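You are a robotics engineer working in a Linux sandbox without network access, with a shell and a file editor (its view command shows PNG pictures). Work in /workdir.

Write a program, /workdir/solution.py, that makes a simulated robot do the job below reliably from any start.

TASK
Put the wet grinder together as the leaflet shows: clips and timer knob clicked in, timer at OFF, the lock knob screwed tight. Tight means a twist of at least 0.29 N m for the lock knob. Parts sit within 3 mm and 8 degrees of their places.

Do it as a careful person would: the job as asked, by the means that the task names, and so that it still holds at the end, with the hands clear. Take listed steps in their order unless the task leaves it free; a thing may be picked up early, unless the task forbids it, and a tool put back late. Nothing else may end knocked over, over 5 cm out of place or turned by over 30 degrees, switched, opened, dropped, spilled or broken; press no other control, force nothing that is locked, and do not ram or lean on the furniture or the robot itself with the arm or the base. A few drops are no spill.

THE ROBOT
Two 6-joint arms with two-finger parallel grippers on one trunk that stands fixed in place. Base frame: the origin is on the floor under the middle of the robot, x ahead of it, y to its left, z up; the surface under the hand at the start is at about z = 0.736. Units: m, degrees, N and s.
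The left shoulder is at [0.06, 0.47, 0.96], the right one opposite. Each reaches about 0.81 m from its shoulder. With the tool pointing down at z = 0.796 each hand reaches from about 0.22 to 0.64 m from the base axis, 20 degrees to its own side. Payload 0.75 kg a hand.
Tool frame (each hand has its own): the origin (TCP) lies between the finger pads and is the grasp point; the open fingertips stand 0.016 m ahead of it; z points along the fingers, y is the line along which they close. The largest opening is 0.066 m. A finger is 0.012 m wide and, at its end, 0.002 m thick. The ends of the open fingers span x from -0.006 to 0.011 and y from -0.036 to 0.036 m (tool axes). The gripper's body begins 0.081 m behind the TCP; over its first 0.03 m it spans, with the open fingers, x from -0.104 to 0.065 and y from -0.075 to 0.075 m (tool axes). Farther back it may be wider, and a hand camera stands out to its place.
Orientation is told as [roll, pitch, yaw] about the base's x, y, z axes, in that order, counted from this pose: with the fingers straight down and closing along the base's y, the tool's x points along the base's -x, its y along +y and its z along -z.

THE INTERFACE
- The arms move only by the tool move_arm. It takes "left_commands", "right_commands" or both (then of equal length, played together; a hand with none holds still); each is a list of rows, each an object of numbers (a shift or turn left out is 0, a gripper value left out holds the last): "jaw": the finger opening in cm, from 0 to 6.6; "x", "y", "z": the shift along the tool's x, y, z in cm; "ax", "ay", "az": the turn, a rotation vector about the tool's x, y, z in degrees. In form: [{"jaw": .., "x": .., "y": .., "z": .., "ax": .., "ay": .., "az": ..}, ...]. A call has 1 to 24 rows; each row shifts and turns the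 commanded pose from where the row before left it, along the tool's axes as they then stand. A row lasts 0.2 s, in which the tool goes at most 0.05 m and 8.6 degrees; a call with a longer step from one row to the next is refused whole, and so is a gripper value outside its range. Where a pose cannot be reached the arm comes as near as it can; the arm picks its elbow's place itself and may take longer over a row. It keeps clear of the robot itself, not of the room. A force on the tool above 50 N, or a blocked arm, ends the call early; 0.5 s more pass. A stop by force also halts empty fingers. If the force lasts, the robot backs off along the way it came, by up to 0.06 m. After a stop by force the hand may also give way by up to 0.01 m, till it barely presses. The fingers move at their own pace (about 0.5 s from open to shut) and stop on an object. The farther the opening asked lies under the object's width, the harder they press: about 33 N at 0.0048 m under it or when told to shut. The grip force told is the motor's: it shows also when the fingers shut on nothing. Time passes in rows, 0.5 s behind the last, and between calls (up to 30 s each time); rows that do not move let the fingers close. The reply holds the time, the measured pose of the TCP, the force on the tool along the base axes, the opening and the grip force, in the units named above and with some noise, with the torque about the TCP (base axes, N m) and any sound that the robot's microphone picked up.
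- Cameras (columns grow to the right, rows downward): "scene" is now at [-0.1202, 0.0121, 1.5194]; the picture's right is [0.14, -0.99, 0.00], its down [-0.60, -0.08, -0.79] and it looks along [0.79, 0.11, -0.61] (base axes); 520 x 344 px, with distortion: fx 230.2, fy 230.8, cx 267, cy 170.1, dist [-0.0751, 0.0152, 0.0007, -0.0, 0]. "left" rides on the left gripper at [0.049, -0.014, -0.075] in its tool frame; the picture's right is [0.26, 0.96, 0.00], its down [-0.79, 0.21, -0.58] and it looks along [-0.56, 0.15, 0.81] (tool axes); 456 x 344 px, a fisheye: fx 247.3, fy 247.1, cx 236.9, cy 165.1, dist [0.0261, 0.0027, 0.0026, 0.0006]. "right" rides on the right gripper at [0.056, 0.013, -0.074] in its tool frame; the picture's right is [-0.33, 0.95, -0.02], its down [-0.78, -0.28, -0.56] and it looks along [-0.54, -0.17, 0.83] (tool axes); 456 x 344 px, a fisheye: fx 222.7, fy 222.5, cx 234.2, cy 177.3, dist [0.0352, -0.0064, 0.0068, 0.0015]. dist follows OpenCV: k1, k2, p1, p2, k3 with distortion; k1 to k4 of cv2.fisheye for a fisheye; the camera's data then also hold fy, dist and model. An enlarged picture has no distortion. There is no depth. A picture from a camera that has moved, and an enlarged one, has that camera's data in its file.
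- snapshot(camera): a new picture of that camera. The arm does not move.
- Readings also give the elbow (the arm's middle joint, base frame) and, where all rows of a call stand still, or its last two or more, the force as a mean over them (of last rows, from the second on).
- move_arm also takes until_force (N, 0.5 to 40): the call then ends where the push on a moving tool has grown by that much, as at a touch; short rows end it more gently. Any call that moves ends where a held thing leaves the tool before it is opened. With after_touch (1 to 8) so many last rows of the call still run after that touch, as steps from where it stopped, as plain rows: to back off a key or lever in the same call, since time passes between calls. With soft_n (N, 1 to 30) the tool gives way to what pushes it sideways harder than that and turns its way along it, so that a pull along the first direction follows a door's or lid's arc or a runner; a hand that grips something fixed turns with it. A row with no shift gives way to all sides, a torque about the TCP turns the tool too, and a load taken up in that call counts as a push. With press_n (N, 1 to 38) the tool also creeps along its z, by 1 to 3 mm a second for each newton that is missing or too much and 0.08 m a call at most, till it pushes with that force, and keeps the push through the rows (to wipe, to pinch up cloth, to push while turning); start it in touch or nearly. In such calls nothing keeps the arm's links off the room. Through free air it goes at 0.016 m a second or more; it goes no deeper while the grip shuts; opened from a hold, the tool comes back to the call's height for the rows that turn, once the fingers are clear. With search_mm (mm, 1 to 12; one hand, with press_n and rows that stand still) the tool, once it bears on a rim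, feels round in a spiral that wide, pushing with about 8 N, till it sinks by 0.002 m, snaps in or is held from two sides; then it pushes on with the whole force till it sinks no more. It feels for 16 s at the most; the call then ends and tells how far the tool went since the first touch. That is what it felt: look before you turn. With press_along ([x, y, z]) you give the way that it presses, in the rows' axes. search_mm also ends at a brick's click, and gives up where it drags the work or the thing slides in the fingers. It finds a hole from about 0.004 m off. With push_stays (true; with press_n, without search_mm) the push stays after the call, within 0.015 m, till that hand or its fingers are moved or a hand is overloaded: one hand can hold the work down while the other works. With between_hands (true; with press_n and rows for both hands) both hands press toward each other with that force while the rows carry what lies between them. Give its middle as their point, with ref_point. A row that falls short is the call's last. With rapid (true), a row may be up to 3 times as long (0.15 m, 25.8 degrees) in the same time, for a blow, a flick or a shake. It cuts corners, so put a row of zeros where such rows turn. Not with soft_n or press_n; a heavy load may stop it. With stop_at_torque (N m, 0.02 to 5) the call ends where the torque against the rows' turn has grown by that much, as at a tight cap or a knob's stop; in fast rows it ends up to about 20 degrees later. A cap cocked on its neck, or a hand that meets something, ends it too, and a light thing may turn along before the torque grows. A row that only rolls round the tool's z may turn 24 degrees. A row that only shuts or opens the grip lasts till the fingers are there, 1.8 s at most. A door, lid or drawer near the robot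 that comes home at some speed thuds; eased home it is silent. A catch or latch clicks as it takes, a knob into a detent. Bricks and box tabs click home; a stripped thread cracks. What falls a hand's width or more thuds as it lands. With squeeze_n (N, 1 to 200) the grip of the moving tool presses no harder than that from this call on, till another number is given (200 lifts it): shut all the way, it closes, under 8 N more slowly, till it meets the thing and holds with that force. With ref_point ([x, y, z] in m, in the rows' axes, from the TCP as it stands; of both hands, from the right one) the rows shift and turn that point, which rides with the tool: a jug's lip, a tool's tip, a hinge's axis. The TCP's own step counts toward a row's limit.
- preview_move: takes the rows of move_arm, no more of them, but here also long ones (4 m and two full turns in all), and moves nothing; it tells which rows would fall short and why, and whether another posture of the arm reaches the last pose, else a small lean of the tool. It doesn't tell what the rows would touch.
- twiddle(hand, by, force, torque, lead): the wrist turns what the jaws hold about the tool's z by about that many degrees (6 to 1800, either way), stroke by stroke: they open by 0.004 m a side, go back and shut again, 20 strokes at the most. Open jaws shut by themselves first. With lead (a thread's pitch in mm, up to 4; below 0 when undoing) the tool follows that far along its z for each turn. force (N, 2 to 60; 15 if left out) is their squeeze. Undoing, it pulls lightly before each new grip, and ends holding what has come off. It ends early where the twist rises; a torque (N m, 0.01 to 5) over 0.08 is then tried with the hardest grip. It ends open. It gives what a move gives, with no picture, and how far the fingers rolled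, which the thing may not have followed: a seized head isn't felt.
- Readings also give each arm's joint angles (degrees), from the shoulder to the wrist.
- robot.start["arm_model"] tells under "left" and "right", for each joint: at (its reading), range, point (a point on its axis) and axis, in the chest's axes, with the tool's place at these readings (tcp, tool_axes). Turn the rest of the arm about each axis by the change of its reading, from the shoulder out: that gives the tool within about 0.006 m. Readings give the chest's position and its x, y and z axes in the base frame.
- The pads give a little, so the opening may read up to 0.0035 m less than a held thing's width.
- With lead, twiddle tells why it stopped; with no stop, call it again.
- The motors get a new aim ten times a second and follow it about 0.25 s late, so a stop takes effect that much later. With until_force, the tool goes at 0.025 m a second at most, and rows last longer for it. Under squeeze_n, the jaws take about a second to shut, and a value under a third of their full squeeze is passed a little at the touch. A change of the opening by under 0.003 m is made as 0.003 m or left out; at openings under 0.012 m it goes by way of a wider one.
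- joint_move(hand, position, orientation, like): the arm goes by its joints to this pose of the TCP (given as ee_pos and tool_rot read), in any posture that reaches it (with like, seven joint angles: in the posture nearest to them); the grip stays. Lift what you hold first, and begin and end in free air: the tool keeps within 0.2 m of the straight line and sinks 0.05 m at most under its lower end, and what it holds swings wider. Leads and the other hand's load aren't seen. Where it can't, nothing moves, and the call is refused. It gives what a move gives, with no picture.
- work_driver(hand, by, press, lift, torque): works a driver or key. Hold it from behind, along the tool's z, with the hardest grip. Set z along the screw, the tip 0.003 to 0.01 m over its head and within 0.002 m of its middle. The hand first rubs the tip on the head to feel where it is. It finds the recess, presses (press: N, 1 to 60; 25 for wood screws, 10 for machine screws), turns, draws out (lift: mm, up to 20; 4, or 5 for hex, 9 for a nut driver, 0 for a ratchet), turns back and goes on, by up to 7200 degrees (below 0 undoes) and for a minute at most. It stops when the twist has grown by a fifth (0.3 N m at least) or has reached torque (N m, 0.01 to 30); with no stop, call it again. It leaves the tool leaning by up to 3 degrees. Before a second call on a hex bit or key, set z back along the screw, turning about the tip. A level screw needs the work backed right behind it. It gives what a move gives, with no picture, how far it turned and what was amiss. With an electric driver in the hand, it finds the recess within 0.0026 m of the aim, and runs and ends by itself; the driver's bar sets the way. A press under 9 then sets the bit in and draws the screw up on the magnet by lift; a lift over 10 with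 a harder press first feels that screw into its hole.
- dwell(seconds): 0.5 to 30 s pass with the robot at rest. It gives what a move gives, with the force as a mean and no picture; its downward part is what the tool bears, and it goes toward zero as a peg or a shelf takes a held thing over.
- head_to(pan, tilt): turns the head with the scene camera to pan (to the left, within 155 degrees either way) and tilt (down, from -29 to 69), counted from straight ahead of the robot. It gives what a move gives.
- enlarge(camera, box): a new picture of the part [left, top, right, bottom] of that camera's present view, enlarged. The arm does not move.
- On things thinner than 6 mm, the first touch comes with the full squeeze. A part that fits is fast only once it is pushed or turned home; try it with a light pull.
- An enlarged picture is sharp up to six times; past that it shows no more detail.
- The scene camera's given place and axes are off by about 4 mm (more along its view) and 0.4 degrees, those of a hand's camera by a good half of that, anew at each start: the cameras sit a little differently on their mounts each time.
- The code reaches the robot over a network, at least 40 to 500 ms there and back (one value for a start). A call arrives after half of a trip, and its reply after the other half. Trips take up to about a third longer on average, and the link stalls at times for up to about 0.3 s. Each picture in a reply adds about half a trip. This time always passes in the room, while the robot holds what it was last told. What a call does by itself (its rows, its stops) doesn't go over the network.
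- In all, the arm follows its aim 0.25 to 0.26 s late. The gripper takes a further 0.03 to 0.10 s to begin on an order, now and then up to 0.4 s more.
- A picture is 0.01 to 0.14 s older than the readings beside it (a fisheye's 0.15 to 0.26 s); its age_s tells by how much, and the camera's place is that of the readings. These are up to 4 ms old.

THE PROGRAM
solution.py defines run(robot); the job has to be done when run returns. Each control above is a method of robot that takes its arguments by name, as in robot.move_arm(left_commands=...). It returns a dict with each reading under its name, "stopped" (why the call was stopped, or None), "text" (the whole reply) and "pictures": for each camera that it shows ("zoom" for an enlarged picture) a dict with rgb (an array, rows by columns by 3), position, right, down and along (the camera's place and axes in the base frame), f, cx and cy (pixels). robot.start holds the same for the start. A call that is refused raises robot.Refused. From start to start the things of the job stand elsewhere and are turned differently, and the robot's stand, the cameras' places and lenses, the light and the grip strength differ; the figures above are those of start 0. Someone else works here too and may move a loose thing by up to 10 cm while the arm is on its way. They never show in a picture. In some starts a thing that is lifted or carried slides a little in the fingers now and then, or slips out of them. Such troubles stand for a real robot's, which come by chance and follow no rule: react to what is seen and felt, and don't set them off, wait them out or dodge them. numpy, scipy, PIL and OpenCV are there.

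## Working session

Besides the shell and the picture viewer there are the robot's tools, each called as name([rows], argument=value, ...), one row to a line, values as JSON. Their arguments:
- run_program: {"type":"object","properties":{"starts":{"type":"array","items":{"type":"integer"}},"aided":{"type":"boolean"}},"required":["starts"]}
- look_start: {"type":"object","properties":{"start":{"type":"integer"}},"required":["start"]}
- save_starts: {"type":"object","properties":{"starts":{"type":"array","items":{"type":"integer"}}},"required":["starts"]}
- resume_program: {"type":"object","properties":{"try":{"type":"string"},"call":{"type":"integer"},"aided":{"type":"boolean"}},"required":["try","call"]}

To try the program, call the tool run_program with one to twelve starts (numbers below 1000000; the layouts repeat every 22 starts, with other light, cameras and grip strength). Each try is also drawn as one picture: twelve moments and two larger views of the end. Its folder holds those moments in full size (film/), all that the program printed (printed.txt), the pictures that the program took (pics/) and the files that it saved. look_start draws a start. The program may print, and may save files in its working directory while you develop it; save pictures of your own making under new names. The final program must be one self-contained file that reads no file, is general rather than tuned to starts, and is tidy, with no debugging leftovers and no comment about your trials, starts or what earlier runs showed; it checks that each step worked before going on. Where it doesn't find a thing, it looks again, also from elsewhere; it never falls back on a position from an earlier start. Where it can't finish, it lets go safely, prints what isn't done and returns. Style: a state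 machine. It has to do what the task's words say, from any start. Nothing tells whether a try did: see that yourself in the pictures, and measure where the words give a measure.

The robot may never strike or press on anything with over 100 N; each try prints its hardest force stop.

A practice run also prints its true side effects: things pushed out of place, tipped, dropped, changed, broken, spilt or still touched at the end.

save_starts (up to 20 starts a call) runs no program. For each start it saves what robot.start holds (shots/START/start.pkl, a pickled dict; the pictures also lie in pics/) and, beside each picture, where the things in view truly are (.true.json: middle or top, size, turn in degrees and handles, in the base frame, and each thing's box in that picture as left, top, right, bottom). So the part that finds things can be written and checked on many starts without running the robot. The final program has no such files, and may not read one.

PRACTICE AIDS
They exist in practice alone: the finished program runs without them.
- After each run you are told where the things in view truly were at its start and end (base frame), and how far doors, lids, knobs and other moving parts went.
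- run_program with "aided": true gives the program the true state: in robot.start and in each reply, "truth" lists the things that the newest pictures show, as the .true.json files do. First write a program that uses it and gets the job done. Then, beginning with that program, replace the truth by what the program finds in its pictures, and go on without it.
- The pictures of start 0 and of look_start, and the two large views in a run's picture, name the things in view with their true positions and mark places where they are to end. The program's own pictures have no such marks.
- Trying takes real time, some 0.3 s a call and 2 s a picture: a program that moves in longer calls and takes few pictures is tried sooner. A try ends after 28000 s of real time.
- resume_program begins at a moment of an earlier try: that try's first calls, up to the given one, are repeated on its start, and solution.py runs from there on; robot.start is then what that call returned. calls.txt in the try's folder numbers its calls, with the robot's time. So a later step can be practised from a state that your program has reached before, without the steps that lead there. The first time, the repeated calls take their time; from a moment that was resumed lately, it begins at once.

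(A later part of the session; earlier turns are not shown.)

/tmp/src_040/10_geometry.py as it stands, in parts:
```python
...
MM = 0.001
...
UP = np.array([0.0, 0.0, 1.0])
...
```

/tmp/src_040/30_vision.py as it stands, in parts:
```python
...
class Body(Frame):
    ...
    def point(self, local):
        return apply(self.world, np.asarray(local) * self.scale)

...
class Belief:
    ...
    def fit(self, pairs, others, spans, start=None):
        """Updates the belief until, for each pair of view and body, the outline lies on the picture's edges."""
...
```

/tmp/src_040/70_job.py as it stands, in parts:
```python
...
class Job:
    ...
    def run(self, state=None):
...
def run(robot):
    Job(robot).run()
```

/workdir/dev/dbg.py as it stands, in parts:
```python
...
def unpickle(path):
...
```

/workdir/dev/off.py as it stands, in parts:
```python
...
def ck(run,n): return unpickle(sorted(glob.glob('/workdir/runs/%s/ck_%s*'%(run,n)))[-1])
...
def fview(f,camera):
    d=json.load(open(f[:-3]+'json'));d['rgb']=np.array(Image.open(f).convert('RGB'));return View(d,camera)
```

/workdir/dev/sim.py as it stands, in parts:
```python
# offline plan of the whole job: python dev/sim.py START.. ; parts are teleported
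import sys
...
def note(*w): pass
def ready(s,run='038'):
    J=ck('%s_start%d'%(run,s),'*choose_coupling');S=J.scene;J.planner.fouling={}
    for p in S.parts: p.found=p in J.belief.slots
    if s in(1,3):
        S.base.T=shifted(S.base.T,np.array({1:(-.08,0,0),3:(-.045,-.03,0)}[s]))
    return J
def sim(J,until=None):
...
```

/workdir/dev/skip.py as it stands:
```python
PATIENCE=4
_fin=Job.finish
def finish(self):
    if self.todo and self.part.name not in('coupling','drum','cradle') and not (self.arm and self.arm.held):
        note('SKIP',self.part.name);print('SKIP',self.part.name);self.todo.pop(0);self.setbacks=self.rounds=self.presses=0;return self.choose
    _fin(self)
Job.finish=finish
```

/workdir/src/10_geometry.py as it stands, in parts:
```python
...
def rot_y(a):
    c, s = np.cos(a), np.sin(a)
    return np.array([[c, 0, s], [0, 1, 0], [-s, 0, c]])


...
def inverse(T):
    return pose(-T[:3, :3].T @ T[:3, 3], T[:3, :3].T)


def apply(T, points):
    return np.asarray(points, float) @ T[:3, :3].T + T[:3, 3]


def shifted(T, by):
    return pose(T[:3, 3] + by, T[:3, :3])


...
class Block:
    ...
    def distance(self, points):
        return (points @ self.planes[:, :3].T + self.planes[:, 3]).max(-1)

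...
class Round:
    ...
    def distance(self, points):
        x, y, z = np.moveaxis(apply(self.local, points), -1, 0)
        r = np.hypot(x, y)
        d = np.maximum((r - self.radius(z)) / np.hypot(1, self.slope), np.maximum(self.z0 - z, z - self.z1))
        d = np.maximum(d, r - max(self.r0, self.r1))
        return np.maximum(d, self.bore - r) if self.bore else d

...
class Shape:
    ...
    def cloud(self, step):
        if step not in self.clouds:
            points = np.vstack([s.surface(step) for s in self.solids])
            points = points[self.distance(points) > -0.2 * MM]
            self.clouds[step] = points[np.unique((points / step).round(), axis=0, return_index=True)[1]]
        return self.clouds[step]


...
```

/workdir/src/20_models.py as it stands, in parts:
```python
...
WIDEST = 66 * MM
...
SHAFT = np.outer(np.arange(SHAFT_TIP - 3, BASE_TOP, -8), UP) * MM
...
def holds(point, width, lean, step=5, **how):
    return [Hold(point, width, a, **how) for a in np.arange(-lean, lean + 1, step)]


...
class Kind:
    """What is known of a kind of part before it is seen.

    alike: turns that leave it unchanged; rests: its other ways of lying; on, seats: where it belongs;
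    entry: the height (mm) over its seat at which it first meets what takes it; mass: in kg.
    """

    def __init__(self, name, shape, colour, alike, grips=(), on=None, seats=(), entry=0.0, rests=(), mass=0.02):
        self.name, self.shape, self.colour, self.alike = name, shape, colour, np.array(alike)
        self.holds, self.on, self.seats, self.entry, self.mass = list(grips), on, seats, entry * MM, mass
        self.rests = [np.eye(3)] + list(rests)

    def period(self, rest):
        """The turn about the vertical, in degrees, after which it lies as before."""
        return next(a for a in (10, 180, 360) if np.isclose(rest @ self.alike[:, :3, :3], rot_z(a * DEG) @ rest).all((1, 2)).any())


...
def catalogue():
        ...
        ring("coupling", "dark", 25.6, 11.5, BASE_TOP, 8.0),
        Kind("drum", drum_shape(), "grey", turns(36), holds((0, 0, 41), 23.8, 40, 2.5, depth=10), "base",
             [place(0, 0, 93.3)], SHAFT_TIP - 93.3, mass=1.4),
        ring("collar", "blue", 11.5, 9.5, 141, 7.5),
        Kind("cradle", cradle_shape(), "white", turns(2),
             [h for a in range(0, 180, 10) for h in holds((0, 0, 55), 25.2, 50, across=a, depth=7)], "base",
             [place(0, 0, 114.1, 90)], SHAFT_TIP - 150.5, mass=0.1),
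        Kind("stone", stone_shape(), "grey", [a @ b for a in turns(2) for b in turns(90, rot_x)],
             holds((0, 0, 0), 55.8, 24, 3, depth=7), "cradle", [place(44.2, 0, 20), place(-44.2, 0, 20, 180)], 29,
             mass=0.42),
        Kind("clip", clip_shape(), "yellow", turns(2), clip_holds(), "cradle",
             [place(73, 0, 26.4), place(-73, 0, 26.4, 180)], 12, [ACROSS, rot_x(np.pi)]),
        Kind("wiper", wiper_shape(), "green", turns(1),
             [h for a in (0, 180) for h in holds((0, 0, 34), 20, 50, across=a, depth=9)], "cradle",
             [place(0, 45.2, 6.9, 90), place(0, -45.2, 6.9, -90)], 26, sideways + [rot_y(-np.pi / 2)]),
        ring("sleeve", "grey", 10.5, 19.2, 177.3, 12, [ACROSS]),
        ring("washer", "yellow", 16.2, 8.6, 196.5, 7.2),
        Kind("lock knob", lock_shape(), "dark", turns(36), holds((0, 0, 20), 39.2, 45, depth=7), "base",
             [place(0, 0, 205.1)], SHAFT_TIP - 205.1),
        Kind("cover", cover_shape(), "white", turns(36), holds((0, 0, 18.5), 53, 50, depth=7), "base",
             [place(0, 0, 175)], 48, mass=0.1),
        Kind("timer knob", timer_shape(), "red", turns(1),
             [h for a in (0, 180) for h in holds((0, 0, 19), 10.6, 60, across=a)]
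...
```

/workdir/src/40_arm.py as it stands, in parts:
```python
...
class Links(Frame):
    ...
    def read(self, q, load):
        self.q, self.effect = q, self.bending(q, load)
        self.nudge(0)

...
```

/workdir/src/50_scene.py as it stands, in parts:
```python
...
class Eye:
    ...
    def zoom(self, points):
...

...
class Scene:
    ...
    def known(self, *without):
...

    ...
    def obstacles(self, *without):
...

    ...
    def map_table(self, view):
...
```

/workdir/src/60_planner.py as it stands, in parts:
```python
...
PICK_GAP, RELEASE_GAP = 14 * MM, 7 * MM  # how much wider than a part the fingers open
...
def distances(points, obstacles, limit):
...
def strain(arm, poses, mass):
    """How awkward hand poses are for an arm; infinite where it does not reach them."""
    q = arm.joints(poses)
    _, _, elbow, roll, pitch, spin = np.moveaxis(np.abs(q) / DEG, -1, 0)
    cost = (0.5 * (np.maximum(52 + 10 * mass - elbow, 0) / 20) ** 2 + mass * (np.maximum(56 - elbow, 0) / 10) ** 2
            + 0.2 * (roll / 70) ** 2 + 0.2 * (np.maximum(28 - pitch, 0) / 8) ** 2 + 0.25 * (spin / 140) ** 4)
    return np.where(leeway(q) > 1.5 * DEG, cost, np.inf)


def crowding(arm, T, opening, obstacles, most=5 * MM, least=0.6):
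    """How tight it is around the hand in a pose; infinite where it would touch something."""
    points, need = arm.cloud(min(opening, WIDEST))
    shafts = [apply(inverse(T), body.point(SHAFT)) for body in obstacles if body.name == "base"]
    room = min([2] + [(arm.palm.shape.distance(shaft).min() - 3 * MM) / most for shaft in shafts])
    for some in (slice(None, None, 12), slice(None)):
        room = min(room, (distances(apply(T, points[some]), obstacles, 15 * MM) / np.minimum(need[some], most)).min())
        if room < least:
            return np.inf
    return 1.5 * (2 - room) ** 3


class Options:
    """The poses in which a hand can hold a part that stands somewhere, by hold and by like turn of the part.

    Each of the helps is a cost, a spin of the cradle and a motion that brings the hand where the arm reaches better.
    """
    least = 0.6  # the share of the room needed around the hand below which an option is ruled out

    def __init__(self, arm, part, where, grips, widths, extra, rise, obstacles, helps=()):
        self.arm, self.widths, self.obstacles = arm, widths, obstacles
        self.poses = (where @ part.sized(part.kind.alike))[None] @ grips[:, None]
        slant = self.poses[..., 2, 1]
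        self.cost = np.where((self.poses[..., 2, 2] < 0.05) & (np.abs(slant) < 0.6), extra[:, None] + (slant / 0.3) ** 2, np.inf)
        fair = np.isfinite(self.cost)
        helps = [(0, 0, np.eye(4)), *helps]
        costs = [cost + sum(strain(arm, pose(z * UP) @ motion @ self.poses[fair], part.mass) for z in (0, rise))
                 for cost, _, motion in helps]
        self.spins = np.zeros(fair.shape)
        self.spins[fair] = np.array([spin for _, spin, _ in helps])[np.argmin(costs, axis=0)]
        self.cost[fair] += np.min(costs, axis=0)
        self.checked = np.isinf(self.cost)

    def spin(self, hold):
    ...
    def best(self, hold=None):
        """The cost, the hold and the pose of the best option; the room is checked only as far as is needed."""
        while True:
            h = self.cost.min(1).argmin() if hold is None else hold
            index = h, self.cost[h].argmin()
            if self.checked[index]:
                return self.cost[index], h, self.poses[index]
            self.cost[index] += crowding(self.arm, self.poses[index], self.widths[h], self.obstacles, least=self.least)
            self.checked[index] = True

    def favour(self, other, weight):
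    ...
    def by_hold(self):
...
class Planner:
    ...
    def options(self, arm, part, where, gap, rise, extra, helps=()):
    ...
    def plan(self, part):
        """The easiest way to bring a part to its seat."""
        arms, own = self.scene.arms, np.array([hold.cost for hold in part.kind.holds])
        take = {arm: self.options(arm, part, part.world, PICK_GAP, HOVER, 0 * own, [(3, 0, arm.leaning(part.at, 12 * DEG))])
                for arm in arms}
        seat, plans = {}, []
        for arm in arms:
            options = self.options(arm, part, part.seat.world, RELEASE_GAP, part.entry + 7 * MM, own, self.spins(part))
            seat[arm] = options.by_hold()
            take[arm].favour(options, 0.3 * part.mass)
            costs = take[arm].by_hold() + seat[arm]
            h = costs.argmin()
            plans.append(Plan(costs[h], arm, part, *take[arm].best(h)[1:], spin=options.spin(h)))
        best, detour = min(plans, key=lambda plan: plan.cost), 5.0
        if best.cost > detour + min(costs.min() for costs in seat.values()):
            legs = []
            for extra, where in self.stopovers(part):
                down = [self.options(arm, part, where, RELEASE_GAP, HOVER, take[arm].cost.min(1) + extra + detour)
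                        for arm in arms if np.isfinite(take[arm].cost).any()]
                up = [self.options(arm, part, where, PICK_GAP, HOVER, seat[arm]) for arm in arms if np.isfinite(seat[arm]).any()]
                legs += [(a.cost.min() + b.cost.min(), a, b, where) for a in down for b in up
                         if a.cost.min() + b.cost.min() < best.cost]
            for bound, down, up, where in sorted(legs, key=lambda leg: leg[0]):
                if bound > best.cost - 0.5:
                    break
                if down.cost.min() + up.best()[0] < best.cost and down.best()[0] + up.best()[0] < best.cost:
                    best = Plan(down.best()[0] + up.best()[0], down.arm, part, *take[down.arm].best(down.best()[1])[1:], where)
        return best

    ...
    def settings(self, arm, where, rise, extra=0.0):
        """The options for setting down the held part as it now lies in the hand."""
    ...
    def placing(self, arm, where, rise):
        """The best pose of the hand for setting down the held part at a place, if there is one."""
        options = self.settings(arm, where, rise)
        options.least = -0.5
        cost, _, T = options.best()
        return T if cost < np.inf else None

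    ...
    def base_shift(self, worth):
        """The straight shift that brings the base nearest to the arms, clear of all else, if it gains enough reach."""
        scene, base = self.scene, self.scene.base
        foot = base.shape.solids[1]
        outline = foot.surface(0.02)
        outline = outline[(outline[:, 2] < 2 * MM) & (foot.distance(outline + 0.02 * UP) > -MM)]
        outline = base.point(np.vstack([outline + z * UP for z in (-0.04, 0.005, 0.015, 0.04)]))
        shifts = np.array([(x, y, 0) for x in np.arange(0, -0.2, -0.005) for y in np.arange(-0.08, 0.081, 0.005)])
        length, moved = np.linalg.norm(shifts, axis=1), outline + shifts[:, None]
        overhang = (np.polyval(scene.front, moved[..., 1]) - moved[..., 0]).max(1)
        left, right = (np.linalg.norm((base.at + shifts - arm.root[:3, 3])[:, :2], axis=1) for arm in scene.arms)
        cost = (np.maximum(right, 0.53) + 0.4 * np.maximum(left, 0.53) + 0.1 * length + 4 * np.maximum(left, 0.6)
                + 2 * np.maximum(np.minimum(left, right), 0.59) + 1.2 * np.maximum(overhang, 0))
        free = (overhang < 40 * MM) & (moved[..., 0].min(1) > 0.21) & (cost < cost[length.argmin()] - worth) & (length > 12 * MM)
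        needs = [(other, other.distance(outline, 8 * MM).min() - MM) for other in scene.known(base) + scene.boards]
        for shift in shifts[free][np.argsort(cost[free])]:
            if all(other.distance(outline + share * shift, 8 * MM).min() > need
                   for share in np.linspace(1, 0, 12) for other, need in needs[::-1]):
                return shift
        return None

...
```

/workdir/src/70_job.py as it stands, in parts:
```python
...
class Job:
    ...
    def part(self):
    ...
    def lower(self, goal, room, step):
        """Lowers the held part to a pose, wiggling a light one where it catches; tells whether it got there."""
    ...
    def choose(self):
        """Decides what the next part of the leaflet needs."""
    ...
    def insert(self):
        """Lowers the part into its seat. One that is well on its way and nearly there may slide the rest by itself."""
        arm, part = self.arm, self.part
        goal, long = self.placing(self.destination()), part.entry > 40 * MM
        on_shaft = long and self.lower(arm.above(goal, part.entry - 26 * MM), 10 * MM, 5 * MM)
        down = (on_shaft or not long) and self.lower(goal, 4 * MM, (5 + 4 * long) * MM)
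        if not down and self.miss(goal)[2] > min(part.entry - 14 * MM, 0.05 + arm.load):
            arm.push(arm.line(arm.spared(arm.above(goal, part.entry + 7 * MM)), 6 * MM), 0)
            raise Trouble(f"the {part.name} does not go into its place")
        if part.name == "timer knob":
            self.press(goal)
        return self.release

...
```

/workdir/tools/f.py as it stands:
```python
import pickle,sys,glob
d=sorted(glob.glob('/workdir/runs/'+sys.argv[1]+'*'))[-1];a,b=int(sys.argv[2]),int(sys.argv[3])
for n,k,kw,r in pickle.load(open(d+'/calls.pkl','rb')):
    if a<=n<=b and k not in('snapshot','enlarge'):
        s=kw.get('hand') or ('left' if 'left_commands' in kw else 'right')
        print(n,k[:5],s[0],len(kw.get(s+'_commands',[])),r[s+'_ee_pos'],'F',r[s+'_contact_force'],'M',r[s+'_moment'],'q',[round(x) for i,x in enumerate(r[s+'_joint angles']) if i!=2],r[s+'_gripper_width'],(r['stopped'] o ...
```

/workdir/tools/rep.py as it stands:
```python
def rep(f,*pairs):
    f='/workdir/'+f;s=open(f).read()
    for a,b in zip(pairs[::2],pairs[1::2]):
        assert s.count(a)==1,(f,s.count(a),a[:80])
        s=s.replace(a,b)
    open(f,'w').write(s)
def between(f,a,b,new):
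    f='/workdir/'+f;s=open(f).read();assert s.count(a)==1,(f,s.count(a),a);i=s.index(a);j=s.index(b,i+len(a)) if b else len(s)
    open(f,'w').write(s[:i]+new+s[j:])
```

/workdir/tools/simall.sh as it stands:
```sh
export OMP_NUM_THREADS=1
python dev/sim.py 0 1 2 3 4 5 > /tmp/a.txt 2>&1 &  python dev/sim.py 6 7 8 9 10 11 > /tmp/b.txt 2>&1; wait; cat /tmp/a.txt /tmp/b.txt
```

```bash
cd /workdir && grep -v "look\|== rec" runs/040_start4/log.txt | awk '($1>=258 && $1<=268) || ($1>=386 && $1<=436)' | cut -c1-150 | grep -v "=="; python tools/f.py 040_start4 265 266;  python tools/f.py 040_start4 392 402; python tools/f.py 040_start11 349 352; grep -v "look\|== rec" runs/040_start11/log.txt | awk '($1>=139 && $1<=177) || ($1>=342 && $1<=352)' | cut -c1-150 | grep -v "=="
```

```text
258 460s plan clip right 1.5 7.7 False 0.0
262 470s at grip [0.5, 1.0, -0.6]
263 471s width 24.2 25.2
267 477s align [1.3, -0.1, -34.1, -4.3, 3.1, -0.3] [-0.9, 0.1, 0.9, 0.6, 0.3, 0.2]
267 477s TROUBLE the right arm does not reach that far
386 705s seated washer True [0.143, 0.269, 0.028, 0.626, 0.064, -0.335]
386 705s plan lock knob right 0.782 24.6 False 0.0
389 712s at grip [-0.555, -0.899, -0.854]
390 713s width 39.2 39.7
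393 720s align [2.1, 2.6, 2.3, -1.1, 0.5, -5.1] [0.3, 0.3, -1.0, 0.7, -1.1, -0.2]
395 722s align [0.2, -0.8, -1.8, 0.2, 0.4, 0.1] [0.2, 0.3, -0.9, 0.9, -1.1, -0.3]
395 722s TROUBLE the right arm does not reach that far
398 727s align [0.5, -0.0, -4.2, -0.3, 0.2, -0.1] [0.4, 0.3, -1.1, 0.7, -1.1, -0.2]
402 732s the right arm does not reach that far
402 732s TROUBLE the right arm does not reach that far
405 736s align [3.1, 2.0, -0.0, -0.9, 0.0, -0.1] [0.5, 0.2, -1.3, 0.9, -1.7, -0.3]
405 736s TROUBLE the right arm does not reach that far
408 741s align [-0.7, -1.3, -7.0, -1.9, 1.8, 0.4] [0.3, 0.2, -1.1, 1.1, -1.8, -0.4]
408 741s TROUBLE the right arm does not reach that far
421 761s plan lock knob right 0.771 24.9 False 0.0
424 770s at grip [-1.0, 0.4, 0.8]
425 771s width 39.2 39.7
429 780s align [1.2, 2.4, -3.5, -1.6, 0.7, -5.0] [-0.4, 0.1, -0.4, 0.3, -1.0, -0.1]
431 782s align [0.3, 1.1, -0.9, 0.1, 0.2, -0.0] [-0.3, 0.1, -0.4, 0.4, -0.9, -0.1]
435 788s the right arm does not reach that far
435 788s TROUBLE the right arm does not reach that far
265 move_ r 20 [0.409, -0.0423, 0.9611] F [6.2, 6.9, 6.7] M [-0.29, 0.34, -0.02] q [52, 52, 27, -2, 106, -21] 0.0242 
392 move_ r 20 [0.4327, 0.017, 0.988] F [-22.2, -23.3, -9.5] M [0.27, -0.24, -0.1] q [46, 50, 28, 21, 88, -56] 0.0392 
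394 move_ r 2 [0.4346, 0.0204, 0.9926] F [-18.8, -20.5, -7.5] M [0.41, -0.15, -0.05] q [47, 52, 22, 19, 90, -50] 0.0392 
397 move_ r 4 [0.4342, 0.0198, 0.9949] F [24.3, 26.8, 6.7] M [-0.43, 0.17, 0.06] q [46, 51, 24, 19, 89, -50] 0.0392 
399 move_ r 2 [0.4354, 0.0208, 0.9927] F [-16.5, -17.3, -6.6] M [0.26, -0.12, -0.06] q [46, 52, 23, 19, 89, -50] 0.0392 
400 move_ r 2 [0.4352, 0.0196, 0.9932] F [25.3, 25.4, 6.2] M [-0.2, 0.32, 0.11] q [46, 51, 26, 19, 88, -50] 0.0392 
401 move_ r 2 [0.4353, 0.0199, 0.9945] F [-20.1, -21.3, -7.8] M [0.22, -0.35, -0.15] q [46, 52, 24, 19, 89, -50] 0.0392 
402 move_ r 5 [0.4341, 0.0193, 0.9803] F [-14.4, -13.3, -19.6] M [0.46, -0.28, -0.14] q [46, 49, 31, 19, 85, -52] 0.0392 
349 move_ r 4 [0.3557, -0.3922, 0.8226] F [0.1, 0.5, -9.5] M [0.03, -0.13, 0.08] q [34, 14, 130, -40, 50, 130] 0.0384 
350 move_ r 24 [0.4725, -0.0156, 1.0159] F [-23.1, -22.7, -11.4] M [0.17, -0.37, -0.15] q [44, 41, 39, 13, 78, -24] 0.0382 
351 move_ r 5 [0.4697, 0.028, 1.0047] F [-18.7, -17.8, -6.8] M [0.08, -0.26, -0.12] q [45, 49, 29, 20, 77, -43] 0.0382 
139 252s seated cradle True [1.0, 0.9, 0.4, -0.2, -0.3, -0.2]
139 252s plan stone right 7.8 8.9 False -45.0
139 252s stroke right -45.0 -45.0 29.9
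142 260s at grip [-0.7, -0.8, 1.8]
143 261s width 24.1 25.0
147 267s turned -45.6
147 267s plan stone right 6.3 8.9 False 0.0
151 278s at grip [0.678, 0.738, 0.413]
152 280s width 53.9 55.4
154 283s mass -11.2 4.2
157 290s align [-1.7, 1.8, -55.7, -3.2, 2.7, 0.6] [0.064, -0.054, -0.023, -0.04, 0.187, 0.345]
159 293s align [-0.7, -0.6, -3.4, -0.3, 0.6, -0.3] [0.087, -0.003, -0.183, 0.069, 0.017, 0.209]
163 299s insert 0.0 [0.7, 2.0, 26.8] [10.6, 14.7, 14.9]
164 300s TROUBLE the stone does not go into its place
167 304s align [1.7, 0.1, -49.1, -2.8, 2.1, -0.3] [-0.001, -0.058, 0.033, -0.072, 0.102, 0.24]
169 306s align [-0.4, 1.4, -4.1, -0.4, 0.6, -0.2] [0.027, 0.0, -0.15, 0.078, -0.064, 0.196]
173 313s insert 0.0 [-0.552, 0.281, -0.534] [19.7, 24.4, -0.6]
177 317s seated stone True [0.308, 0.18, -0.657, -0.001, -0.21, 0.389]
177 317s TROUBLE no hold brings the stone to its place
342 622s seated washer True [1.8, 1.2, -1.3, 0.3, -0.5, -0.1]
342 622s plan lock knob right 1.4 30.1 False 0.0
347 633s at grip [0.9, 0.0, 0.1]
348 634s width 38.4 38.9
352 644s align [-2.3, 1.8, 0.5, -3.4, 2.0, 0.5] [2.1, 0.1, 4.1, 0.2, -2.0, -0.1]
352 644s TROUBLE the right arm does not reach that far
```

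```bash
cd /workdir && cat > /tmp/e7.py <<'EOF'
from rep import rep,between
f='src/60_planner.py'
rep(f,'''    cost = (0.5 * (np.maximum(52 + 10 * mass - elbow, 0) / 20) ** 2 + mass * (np.maximum(56 - elbow, 0) / 10) ** 2
            + 0.2''','''    cost = ((0.12 + mass) * (np.maximum(56 - elbow, 0) / 10) ** 2 + (np.maximum(44 - elbow, 0) / 8) ** 2
            + 0.2''',
'''        cost = (np.maximum(right, 0.53) + 0.4 * np.maximum(left, 0.53) + 0.1 * length + 4 * np.maximum(left, 0.6)
                + 2 * np.maximum(np.minimum(left, right), 0.59) + 1.2 * np.maximum(overhang, 0))''',
'''        cost = (np.maximum(right, 0.53) + 1.5 * np.maximum(right, 0.6) + 0.4 * np.maximum(left, 0.53)
                + np.maximum(left, 0.6) + 3 * np.maximum(left, 0.62) + 0.1 * length + 1.2 * np.maximum(overhang, 0))''',
'''    least = 0.6  # the share of the room needed around the hand below which an option is ruled out

    def __init__(self, arm, part, where, grips, widths, extra, rise, obstacles, helps=()):
        self.arm, self.widths, self.obstacles = arm, widths, obstacles''','''
    def __init__(self, arm, part, where, grips, widths, extra, rise, obstacles, helps=()):
        self.arm, self.widths, self.obstacles = arm, widths, obstacles''',
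'''self.widths[h], self.obstacles, least=self.least)''','''self.widths[h], self.obstacles)''',
'''        options = self.settings(arm, where, rise)
        options.least = -0.5
        cost, _, T = options.best()''','''        cost, _, T = self.settings(arm, where, rise).best()''',
'''def crowding(arm, T, opening, obstacles, most=5 * MM, least=0.6):
    """How tight it is around the hand in a pose; infinite where it would touch something."""''','''def crowding(arm, T, opening, obstacles, most=5 * MM):
    """How tight it is around the hand in a pose; infinite where it does not fit."""''',
'''        if room < least:
            return np.inf
    return 1.5 * (2 - room) ** 3''','''        if room < -0.3:
            return np.inf
    return 1.5 * (2 - room) ** 3 + 100 * max(0.7 - room, 0) ** 2''')
rep('dev/sim.py','''def ready(s,run='038'):
    J=ck('%s_start%d'%(run,s),'*choose_coupling');S=J.scene;J.planner.fouling={}
    for p in S.parts: p.found=p in J.belief.slots
    if s in(1,3):
        S.base.T=shifted(S.base.T,np.array({1:(-.08,0,0),3:(-.045,-.03,0)}[s]))
''','''def ready(s,run=os.environ.get('RUN','040')):
    J=unpickle(sorted(glob.glob('/workdir/runs/%s_start%d/ck_*pull_base*'%(run,s)))[0]);S=J.scene;J.planner.fouling={}
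    for p in S.parts: p.found=p in J.belief.slots;p.mass=p.kind.mass
    S.map_table(fview(sorted(glob.glob('/workdir/runs/%s_start%d/pics/*zoom.png'%(run,s)))[0],S.head.camera)) if setattr(S,'palette',S.head.palette) is None else 0
    sh=J.planner.base_shift(0)
    if sh is not None: S.base.T=shifted(S.base.T,sh)
''')
EOF
PYTHONPATH=tools python /tmp/e7.py; time bash tools/simall.sh
```

```text
0 D [0.6, 0.625] coup:r1.2/35 drum:l1.4/22 coll:r0.8/25 crad:r0.8/35 turnr-30 ston:r3.6/9(8s) turnr110 turnr60 ston:r3.7/12(4s) clip:r8.9/0> turnr45 clip:l2.0/58 clip:r9.7/0> turnl-105 clip:l2.1/58 wipe:r0.2/15 turnl105 wipe:r3.3/30 ?sleeve wash:r0.9/25 lock:r1.0/25 cove:l2.0/45 time:r0.4/15
1 D [0.6, 0.592] coup:r1.4/35 drum:l1.9/22 coll:r0.4/20 crad:r0.6/30 ston:r1.7/3(8s) turnr120 ston:r0.9/0(4s) clip:r10.8/30>(7s) turnr-60 clip:l2.2/58 clip:r10.3/30> turnr-75 clip:r1.7/58 wipe:r3.4/20 turnr-75 wipe:r0.1/10 turnr-90 slee:l1.8/40 wash:r0.6/20 lock:r0.5/20 cove:l0.6/30 time:r6.4/10> time:l1.4/30
2 D [0.6, 0.597] coup:r1.4/35 drum:l2.3/35 coll:r0.4/20 crad:r0.4/25 turnr-45 ston:r1.4/5(8s) turnr135 ston:r2.2/3 clip:r1.7/4 clip:r11.0/30>(7s) clip:r2.6/58 wipe:r1.6/30 wipe:r0.3/15 turnr-90 slee:l0.4/20 wash:r0.5/20 lock:r0.5/20 cove:l0.4/25 time:r0.6/15
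3 D [0.593, 0.653] coup:r1.3/35 drum:l2.4/35 coll:r1.7/35 crad:r0.8/35 turnl-30 ston:r36.4/12(8s) turnl-145 turnl-45 ston:r38.0/13(4s) clip:r9.1/0> turnl45 clip:l2.4/58 clip:r10.6/32> turnl-90 clip:l2.6/58 turnl-30 wipe:r2.4/40 wipe:r0.3/20 turnl-65 slee:l6.0/20> slee:l0.3/20 wash:r1.5/35 lock:r1.5/35 cove:l0.9/35 time:r0.2/10
4 D [0.589, 0.6] coup:r1.5/35 drum:l1.6/20 coll:r0.4/20 crad:r0.5/25 turnr-30 ston:r1.1/3(8s) turnr135 ston:r1.7/3(4s) clip:r9.1/10>(14s) clip:r2.8/58 clip:r11.1/10>(9s) turnr-120 clip:r2.9/58 wipe:r0.5/20 turnr-75 wipe:r0.2/15 ?sleeve wash:r0.6/20 lock:r0.6/20 cove:l0.4/25 time:r0.4/15
5 D [0.537, 0.569] coup:r1.5/35 drum:l0.1/10 coll:r0.2/15 crad:r0.2/15 ston:r0.3/0(4s) ston:r1.6/15 clip:r7.7/0>(13s) clip:r2.3/62 clip:r10.1/10>(9s) clip:r3.6/74 wipe:r0.0/5 wipe:r1.2/30 slee:l0.0/5 wash:r0.5/15 lock:r0.3/15 cove:l0.1/15 time:r6.4/5> time:l1.4/10
6 D [0.579, 0.601] coup:r1.3/35 drum:l1.1/20 coll:r0.5/20 crad:r0.4/25 ston:r1.4/3(8s) turnl150 ston:r0.9/3 clip:r21.0/40>(17s) turnr15 clip:r5.3/62 clip:r11.1/30>(7s) clip:l2.9/58 turnl45 wipe:r0.3/10 wipe:r1.4/35 turnr-30 slee:l0.2/15 wash:r0.8/20 lock:r0.7/20 cove:l0.3/20 time:r0.3/10
7 D [0.597, 0.584] coup:r1.3/35 drum:l1.5/32 coll:r0.5/15 crad:r0.5/25 ston:r0.4/0(5s) ston:r1.6/15 clip:r11.5/10>(14s) clip:r4.9/58 clip:r0.2/8 wipe:r3.2/10 wipe:r0.9/20 slee:r2.7/30 wash:r0.5/15 lock:r0.3/15 cove:l0.3/20 time:r7.1/40> time:l1.7/35
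8 D [0.508, 0.658] coup:l1.2/35 drum:l0.3/8 coll:r1.6/35 crad:r1.4/35 ston:r8.7/9>(8s) ston:l3.6/32(7s) ston:r9.1/18>(4s) ston:l5.4/22 clip:r12.8/50>(6s) clip:l2.9/58 clip:r10.7/20>(5s) clip:l3.9/58 turnl60 wipe:r2.3/45 wipe:r1.2/20 turnl-60 slee:l1.1/50 wash:r1.5/35 lock:r1.6/35 cove:l0.0/5 time:r0.3/10
9 D [0.6, 0.563] coup:r1.5/35 drum:l2.4/25 coll:r0.3/10 crad:r0.3/15 ston:r0.6/0(9s) turnr105 ston:r0.9/0(4s) clip:r0.1/8 clip:r0.9/28 wipe:r0.0/5 wipe:r0.9/20 turnr75 
  !!sleeve wash:r0.6/10 lock:r0.4/15 cove:l0.4/25 time:r0.2/10
10 D [0.624, 0.521] coup:r1.6/35 drum:l6.6/32 coll:r0.0/5 crad:r0.0/5 ston:r0.5/0(8s) ston:r1.7/0(4s) clip:r9.0/20>(13s) clip:r2.4/70 clip:r9.7/20>(7s) clip:r2.9/62 wipe:r0.1/5 wipe:r0.8/0 slee:l0.6/25 wash:r0.1/0 lock:r0.2/5 cove:l2.7/50 time:r0.4/15
11 D [0.62, 0.614] coup:r1.3/35 drum:l2.4/28 coll:r0.8/25 crad:r0.5/25 turnr-45 ston:r2.0/6(7s) turnr115 turnr60 ston:r2.0/6(4s) clip:r11.0/10>(9s) turnr15 clip:r3.7/58 clip:r12.7/0>(4s) turnr-115 turnr-60 clip:r4.6/58 turnr30 wipe:r0.4/15 turnr-105 wipe:r0.7/10 turnr-75 slee:l0.5/25 wash:r0.9/25 lock:r0.9/25 cove:l0.9/35 time:r0.5/15
real	4m50.767s
user	9m19.308s
sys	0m1.997s
```

```bash
cd /workdir && cat > /tmp/e8.py <<'EOF'
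from rep import rep,between
f='src/60_planner.py'
rep(f,'''    Each of the helps is a cost, a spin of the cradle and a motion that brings the hand where the arm reaches better.
    """
''','''    Each of the helps is a cost, a spin of the cradle and a motion that brings the hand where the arm reaches better.
    """
    slack = 0.0  # how much higher the hand may stay where room is short
''',
'''            self.cost[index] += crowding(self.arm, self.poses[index], self.widths[h], self.obstacles)
''','''            self.cost[index] += stop_short(self.arm, self.poses[index], self.widths[h], self.obstacles, self.slack)[0]
''',
'''class Options:''','''def stop_short(arm, T, opening, obstacles, slack):
    """How far over a pose, up to a slack, the hand best stops for lack of room, after the cost of that."""
    best = (crowding(arm, T, opening, obstacles), 0.0)
    for height in np.arange(slack, 0, -5 * MM):
        if best[0] > 2 + 200 * height:
            best = min(best, (2 + 200 * height + crowding(arm, shifted(T, height * UP), opening, obstacles), height))
    return best


class Options:''',
'''            seat[arm] = options.by_hold()
''','''            options.slack = part.kind.slack
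            seat[arm] = options.by_hold()
''',
'''        cost, _, T = self.settings(arm, where, rise).best()
''','''        options = self.settings(arm, where, rise)
        options.slack = arm.held.kind.slack
        cost, _, T = options.best()
''',
'''        needs = [(other, other.distance(outline, 8 * MM).min() - MM) for other in scene.known(base) + scene.boards]''',
'''        needs = [(other, other.distance(outline, (3 if other in scene.boards else 8) * MM).min() - MM)
                 for other in scene.boards + scene.known(base)]''','''in needs[::-1]):''','''in needs):''')
rep('src/20_models.py','''    entry: the height (mm) over its seat at which it first meets what takes it; mass: in kg.
''','''    entry: the height (mm) over its seat at which it first meets what takes it;
    slack: the height (mm) from which it slides home by itself; mass: in kg.
''','''seats=(), entry=0.0, rests=(), mass=0.02):''','''seats=(), entry=0.0, rests=(), slack=0.0, mass=0.02):''',
'''        self.rests = [np.eye(3)] + list(rests)
''','''        self.rests, self.slack = [np.eye(3)] + list(rests), slack * MM
''','''             mass=0.42),''','''             slack=10, mass=0.42),''','''sideways + [rot_y(-np.pi / 2)]),''','''sideways + [rot_y(-np.pi / 2)], 10),''',
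'''holds((0, 0, 0), 55.8, 24, 3, depth=7)''','''holds((0, 0, 0), 55.8, 27, 3, depth=7)''')
rep('src/70_job.py','''        on_shaft = long and''','''        short = stop_short(arm, goal, arm.width + RELEASE_GAP, self.scene.obstacles(part), part.kind.slack)[1]
        on_shaft = long and''','''self.lower(goal, 4 * MM, (5 + 4 * long) * MM)''','''self.lower(shifted(goal, short * UP), 4 * MM, (5 + 4 * long) * MM)''')
EOF
PYTHONPATH=tools python /tmp/e8.py; export OMP_NUM_THREADS=1; time (python dev/sim.py 3 & python dev/sim.py 8; wait)
```

```text
3 D [0.596, 0.649] coup:r1.3/35 drum:l2.4/35 coll:r1.6/35 crad:r0.8/35 ston:r9.7/27(24s) turnl90 ston:r9.1/27(12s) clip:r7.7/0> clip:l2.5/58 clip:r10.8/32> turnl90 clip:l2.6/58 turnl45 wipe:r2.4/40 wipe:r0.3/20 turnl-45 slee:l6.0/20> slee:l0.3/20 wash:r1.5/30 lock:r1.4/35 cove:l0.9/35 time:r0.2/10
8 D [0.512, 0.654] coup:r1.2/35 drum:l0.3/8 coll:r1.4/35 crad:r1.2/35 ston:r9.1/9>(21s) ston:l4.0/32(22s) ston:r9.5/18>(11s) ston:l5.5/22(11s) clip:r12.8/50>(6s) clip:l2.9/58 clip:r10.8/40>(5s) clip:l3.1/58 turnl60 wipe:r2.0/15 wipe:r3.3/40 turnl-60 slee:l1.1/50 wash:r1.4/35 lock:r1.5/35 cove:l0.0/5 time:r0.3/10
real	1m30.174s
user	2m42.687s
sys	0m0.937s
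```

```bash
cd /workdir && cat > /tmp/e9.py <<'EOF'
from rep import rep,between
f='src/60_planner.py'
between(f,'def crowding(','class Options:','''def crowding(arm, T, opening, obstacles, most=5 * MM, every=1):
    """How tight it is around the hand in a pose; infinite where it does not fit."""
    points, need = (values[::every] for values in arm.cloud(min(opening, WIDEST)))
    room = (distances(apply(T, points), obstacles, 2 * most) / np.minimum(need, most)).min()
    for shaft in [apply(inverse(T), body.point(SHAFT)) for body in obstacles if body.name == "base"]:
        room = min(room, (arm.palm.shape.distance(shaft).min() - 3 * MM) / most)
    return 1.5 * (2 - room) ** 3 + 100 * max(0.7 - room, 0) ** 2 if room > -0.3 else np.inf


def stop_short(arm, T, opening, obstacles, slack, every=1):
    """The cost of the lack of room around a pose, and how far over it, up to a slack, the hand best stops."""
    best = (np.inf, 0.0)
    for height in np.arange(0, slack + MM, 5 * MM):
        if best[0] > 400 * height:
            best = min(best, (400 * height + crowding(arm, shifted(T, height * UP), opening, obstacles, every=every), height))
    return best


''')
rep(f,'''        self.checked = np.isinf(self.cost)
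''','''        self.bare, self.checks = self.cost.copy(), np.zeros(fair.shape, int)
''','''            if self.checked[index]:
                return self.cost[index], h, self.poses[index]
            self.cost[index] += stop_short(self.arm, self.poses[index], self.widths[h], self.obstacles, self.slack)[0]
            self.checked[index] = True
''','''            if self.checks[index] == 2 or np.isinf(self.cost[index]):
                return self.cost[index], h, self.poses[index]
            cost = stop_short(self.arm, self.poses[index], self.widths[h], self.obstacles, self.slack, (11, 1)[self.checks[index]])
            self.cost[index], self.checks[index] = self.bare[index] + cost[0], self.checks[index] + 1
''')
EOF
PYTHONPATH=tools python /tmp/e9.py; cat > /tmp/t.py <<'EOF'
import sys;sys.argv=sys.argv[:1]
exec(open('/workdir/dev/sim.py').read())
J=ready(3);print(sim(J,'stone'));print(len(J.arms[0].cloud(.03)[0]))
import cProfile,pstats
cProfile.run('J.choose()','/tmp/prof');pstats.Stats('/tmp/prof').sort_stats('cumtime').print_stats(22)
EOF
OMP_NUM_THREADS=1 python /tmp/t.py | cut -c1-150 | grep -v "^$"; sed -n '/^class Shape/,$p' src/10_geometry.py
```

```text
coup:r1.2/35 drum:l2.0/35 coll:r1.5/35 crad:r0.8/35
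1935
Mon Jan  4 18:20:05 2027    /tmp/prof
         9522232 function calls (9138208 primitive calls) in 13.529 seconds
   Ordered by: cumulative time
   List reduced from 202 to 22 due to restriction <22>
   ncalls  tottime  percall  cumtime  percall filename:lineno(function)
        1    0.000    0.000   13.529   13.529 {built-in method builtins.exec}
        1    0.000    0.000   13.529   13.529 <string>:1(<module>)
        1    0.000    0.000   13.529   13.529 /workdir/src/70_job.py:286(choose)
        2    0.008    0.004   13.528    6.764 /workdir/src/60_planner.py:130(plan)
        8    0.000    0.000   12.459    1.557 /workdir/src/60_planner.py:82(by_hold)
      156    0.028    0.000   12.459    0.080 /workdir/src/60_planner.py:67(best)
     2636    0.037    0.000   12.424    0.005 /workdir/src/60_planner.py:34(stop_short)
     7252    0.105    0.000   12.347    0.002 /workdir/src/60_planner.py:25(crowding)
     7254    0.442    0.000   11.490    0.002 /workdir/src/60_planner.py:9(distances)
    59748    0.825    0.000    8.092    0.000 /workdir/src/30_vision.py:58(distance)
    28691    0.160    0.000    5.605    0.000 /workdir/src/10_geometry.py:238(distance)
   214640    1.264    0.000    2.638    0.000 /workdir/src/10_geometry.py:107(distance)
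    85823    1.106    0.000    2.572    0.000 /workdir/src/10_geometry.py:155(distance)
   405050    2.347    0.000    2.347    0.000 {method 'reduce' of 'numpy.ufunc' objects}
   441547    1.607    0.000    1.683    0.000 /workdir/src/10_geometry.py:44(apply)
   274264    0.087    0.000    1.654    0.000 /workdir/src/30_vision.py:54(middle)
   281506    0.429    0.000    1.623    0.000 /workdir/src/30_vision.py:42(point)
   214642    0.082    0.000    1.373    0.000 {method 'max' of 'numpy.ndarray' objects}
    59748    0.144    0.000    1.125    0.000 /workdir/src/30_vision.py:45(local)
      872    0.006    0.000    1.011    0.001 /workdir/src/60_planner.py:111(options)
      872    0.151    0.000    0.977    0.001 /workdir/src/60_planner.py:50(__init__)
class Shape:
    """A union of solids with the edges that a camera can see on it."""
    SPACING = 0.8 * MM

    def __init__(self, *solids):
        self.solids = solids
        corners = np.vstack([s.corners for s in solids])
        self.middle = (corners.min(0) + corners.max(0)) / 2
        self.half = corners.max(0) - self.middle
        self.reach = np.linalg.norm(corners - self.middle, axis=1).max()
        self.top = corners[:, 2].max()
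        self.lines = self.outer_edges()
        self.clouds = {}

    def outer_edges(self):
        rows = np.vstack([np.zeros((0, 12))] + [s.edges() for s in self.solids if s.drawn])
        a = (np.arange(24) + 0.5) * np.pi / 12
        u, v = rows[:, None, 6:9], np.cross(rows[:, 3:6], rows[:, 6:9])[:, None]
        around = rows[:, None, :3] + 0.1 * MM * (u * np.cos(a)[:, None] + v * np.sin(a)[:, None])
        inside = np.stack([s.distance(around) < 0 for s in self.solids])
        alone = inside.any(2).sum(0) <= 1
        return rows[alone | (inside.any(0).mean(1) < 0.45)]

    def distance(self, points):
        return np.min([s.distance(points) for s in self.solids], axis=0)

    def hides(self, points, eye):
        hidden = np.zeros(len(points), bool)
        near = np.linalg.norm(np.cross(unit(points - eye), self.middle - eye), axis=1) < self.reach
        if near.any():
            hidden[near] = np.any([s.hides(points[near], eye) for s in self.solids], axis=0)
        return hidden

    def outline(self, eye, every):
        """Points, directions and slightly lifted points of the edges that face the eye."""
        p, n1, n2 = self.lines[:, :3], self.lines[:, 6:9], self.lines[:, 9:]
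        f1, f2 = ((eye - p) * n1).sum(1) > 0, ((eye - p) * n2).sum(1) > 0
        shown = (f1 != f2) | (f1 & ((n1 * n2).sum(1) < 0.6))
        rows = np.vstack([np.c_[self.lines[shown, :6], unit(n1 + n2)[shown]]]
                         + [s.limbs(eye) for s in self.solids if s.drawn])[::every]
        lifted = rows[:, :3] + 0.1 * MM * rows[:, 6:]
        free = ~self.hides(lifted, eye)
        return rows[free, :3], rows[free, 3:6], lifted[free]

    def cloud(self, step):
        if step not in self.clouds:
            points = np.vstack([s.surface(step) for s in self.solids])
            points = points[self.distance(points) > -0.2 * MM]
            self.clouds[step] = points[np.unique((points / step).round(), axis=0, return_index=True)[1]]
        return self.clouds[step]


def box(x0, x1, y0, y1, z0, z1, **how):
    return Block([(x, y, z) for x in (x0, x1) for y in (y0, y1) for z in (z0, z1)], **how)


def loft(*levels, **how):
    """The hull of level rectangles, each given as z, x0, x1, y0, y1."""
    return Block([(x, y, z) for z, x0, x1, y0, y1 in levels for x in (x0, x1) for y in (y0, y1)], **how)


def cushion(x0, x1, half_y, radius, levels, **how):
    """A box with round corners; each level is a height and an inset."""
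    corners = []
    for z, inset in levels:
        for k, (x, y) in enumerate([(x1 - radius, half_y - radius), (x0 + radius, half_y - radius),
                                    (x0 + radius, radius - half_y), (x1 - radius, radius - half_y)]):
            for a in (k + np.linspace(0, 1, 9)) * np.pi / 2:
                corners.append((x + (radius - inset) * np.cos(a), y + (radius - inset) * np.sin(a), z))
    return Block(corners, **how)
```

```bash
cd /workdir && cat > /tmp/e10.py <<'EOF'
from rep import rep,between
f='src/60_planner.py'
rep(f,'''        self.bare, self.checks = self.cost.copy(), np.zeros(fair.shape, int)
''','''        self.crowding, self.checks = np.zeros(fair.shape), np.zeros(fair.shape, int)
''','''            cost = stop_short(self.arm, self.poses[index], self.widths[h], self.obstacles, self.slack, (11, 1)[self.checks[index]])
            self.cost[index], self.checks[index] = self.bare[index] + cost[0], self.checks[index] + 1
''','''            every = 1 if self.checks[index] else 11
            cost = stop_short(self.arm, self.poses[index], self.widths[h], self.obstacles, self.slack, every)[0]
            self.cost[index] += cost - self.crowding[index]
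            self.crowding[index], self.checks[index] = cost, self.checks[index] + 1
''','''    for height in np.arange(0, slack + MM, 5 * MM):
        if best[0] > 400 * height:
            best = min(best, (400 * height + crowding(arm, shifted(T, height * UP), opening, obstacles, every=every), height))
    return best''','''    for height in np.arange(slack, -MM, -5 * MM):
        cost = crowding(arm, shifted(T, height * UP), opening, obstacles, every=every)
        best = min(best, (cost + 400 * height, height))
        if cost >= best[0]:
            break
    return best''')
EOF
PYTHONPATH=tools python /tmp/e10.py; cat > /tmp/x.py <<'EOF'
STOP=lambda s,p:False
EOF
python tools/build.py dev/hook.py dev/dbg.py dev/skip.py /tmp/x.py; python -m pyflakes solution.py 2>/dev/null | head; OMP_NUM_THREADS=1 python dev/sim.py 7
```

```text
2524 lines
7 D [0.601, 0.58] coup:r1.3/35 drum:l1.7/30 coll:r0.5/15 crad:r0.5/25 ston:r0.3/0(7s) ston:r1.5/15 clip:r11.5/10>(12s) clip:r4.9/58 clip:r0.1/8 wipe:r3.2/5 wipe:r0.8/20 slee:r2.7/30 wash:r0.5/15 lock:r0.3/15 cove:l0.4/20 time:r7.2/10> time:l1.8/35
```

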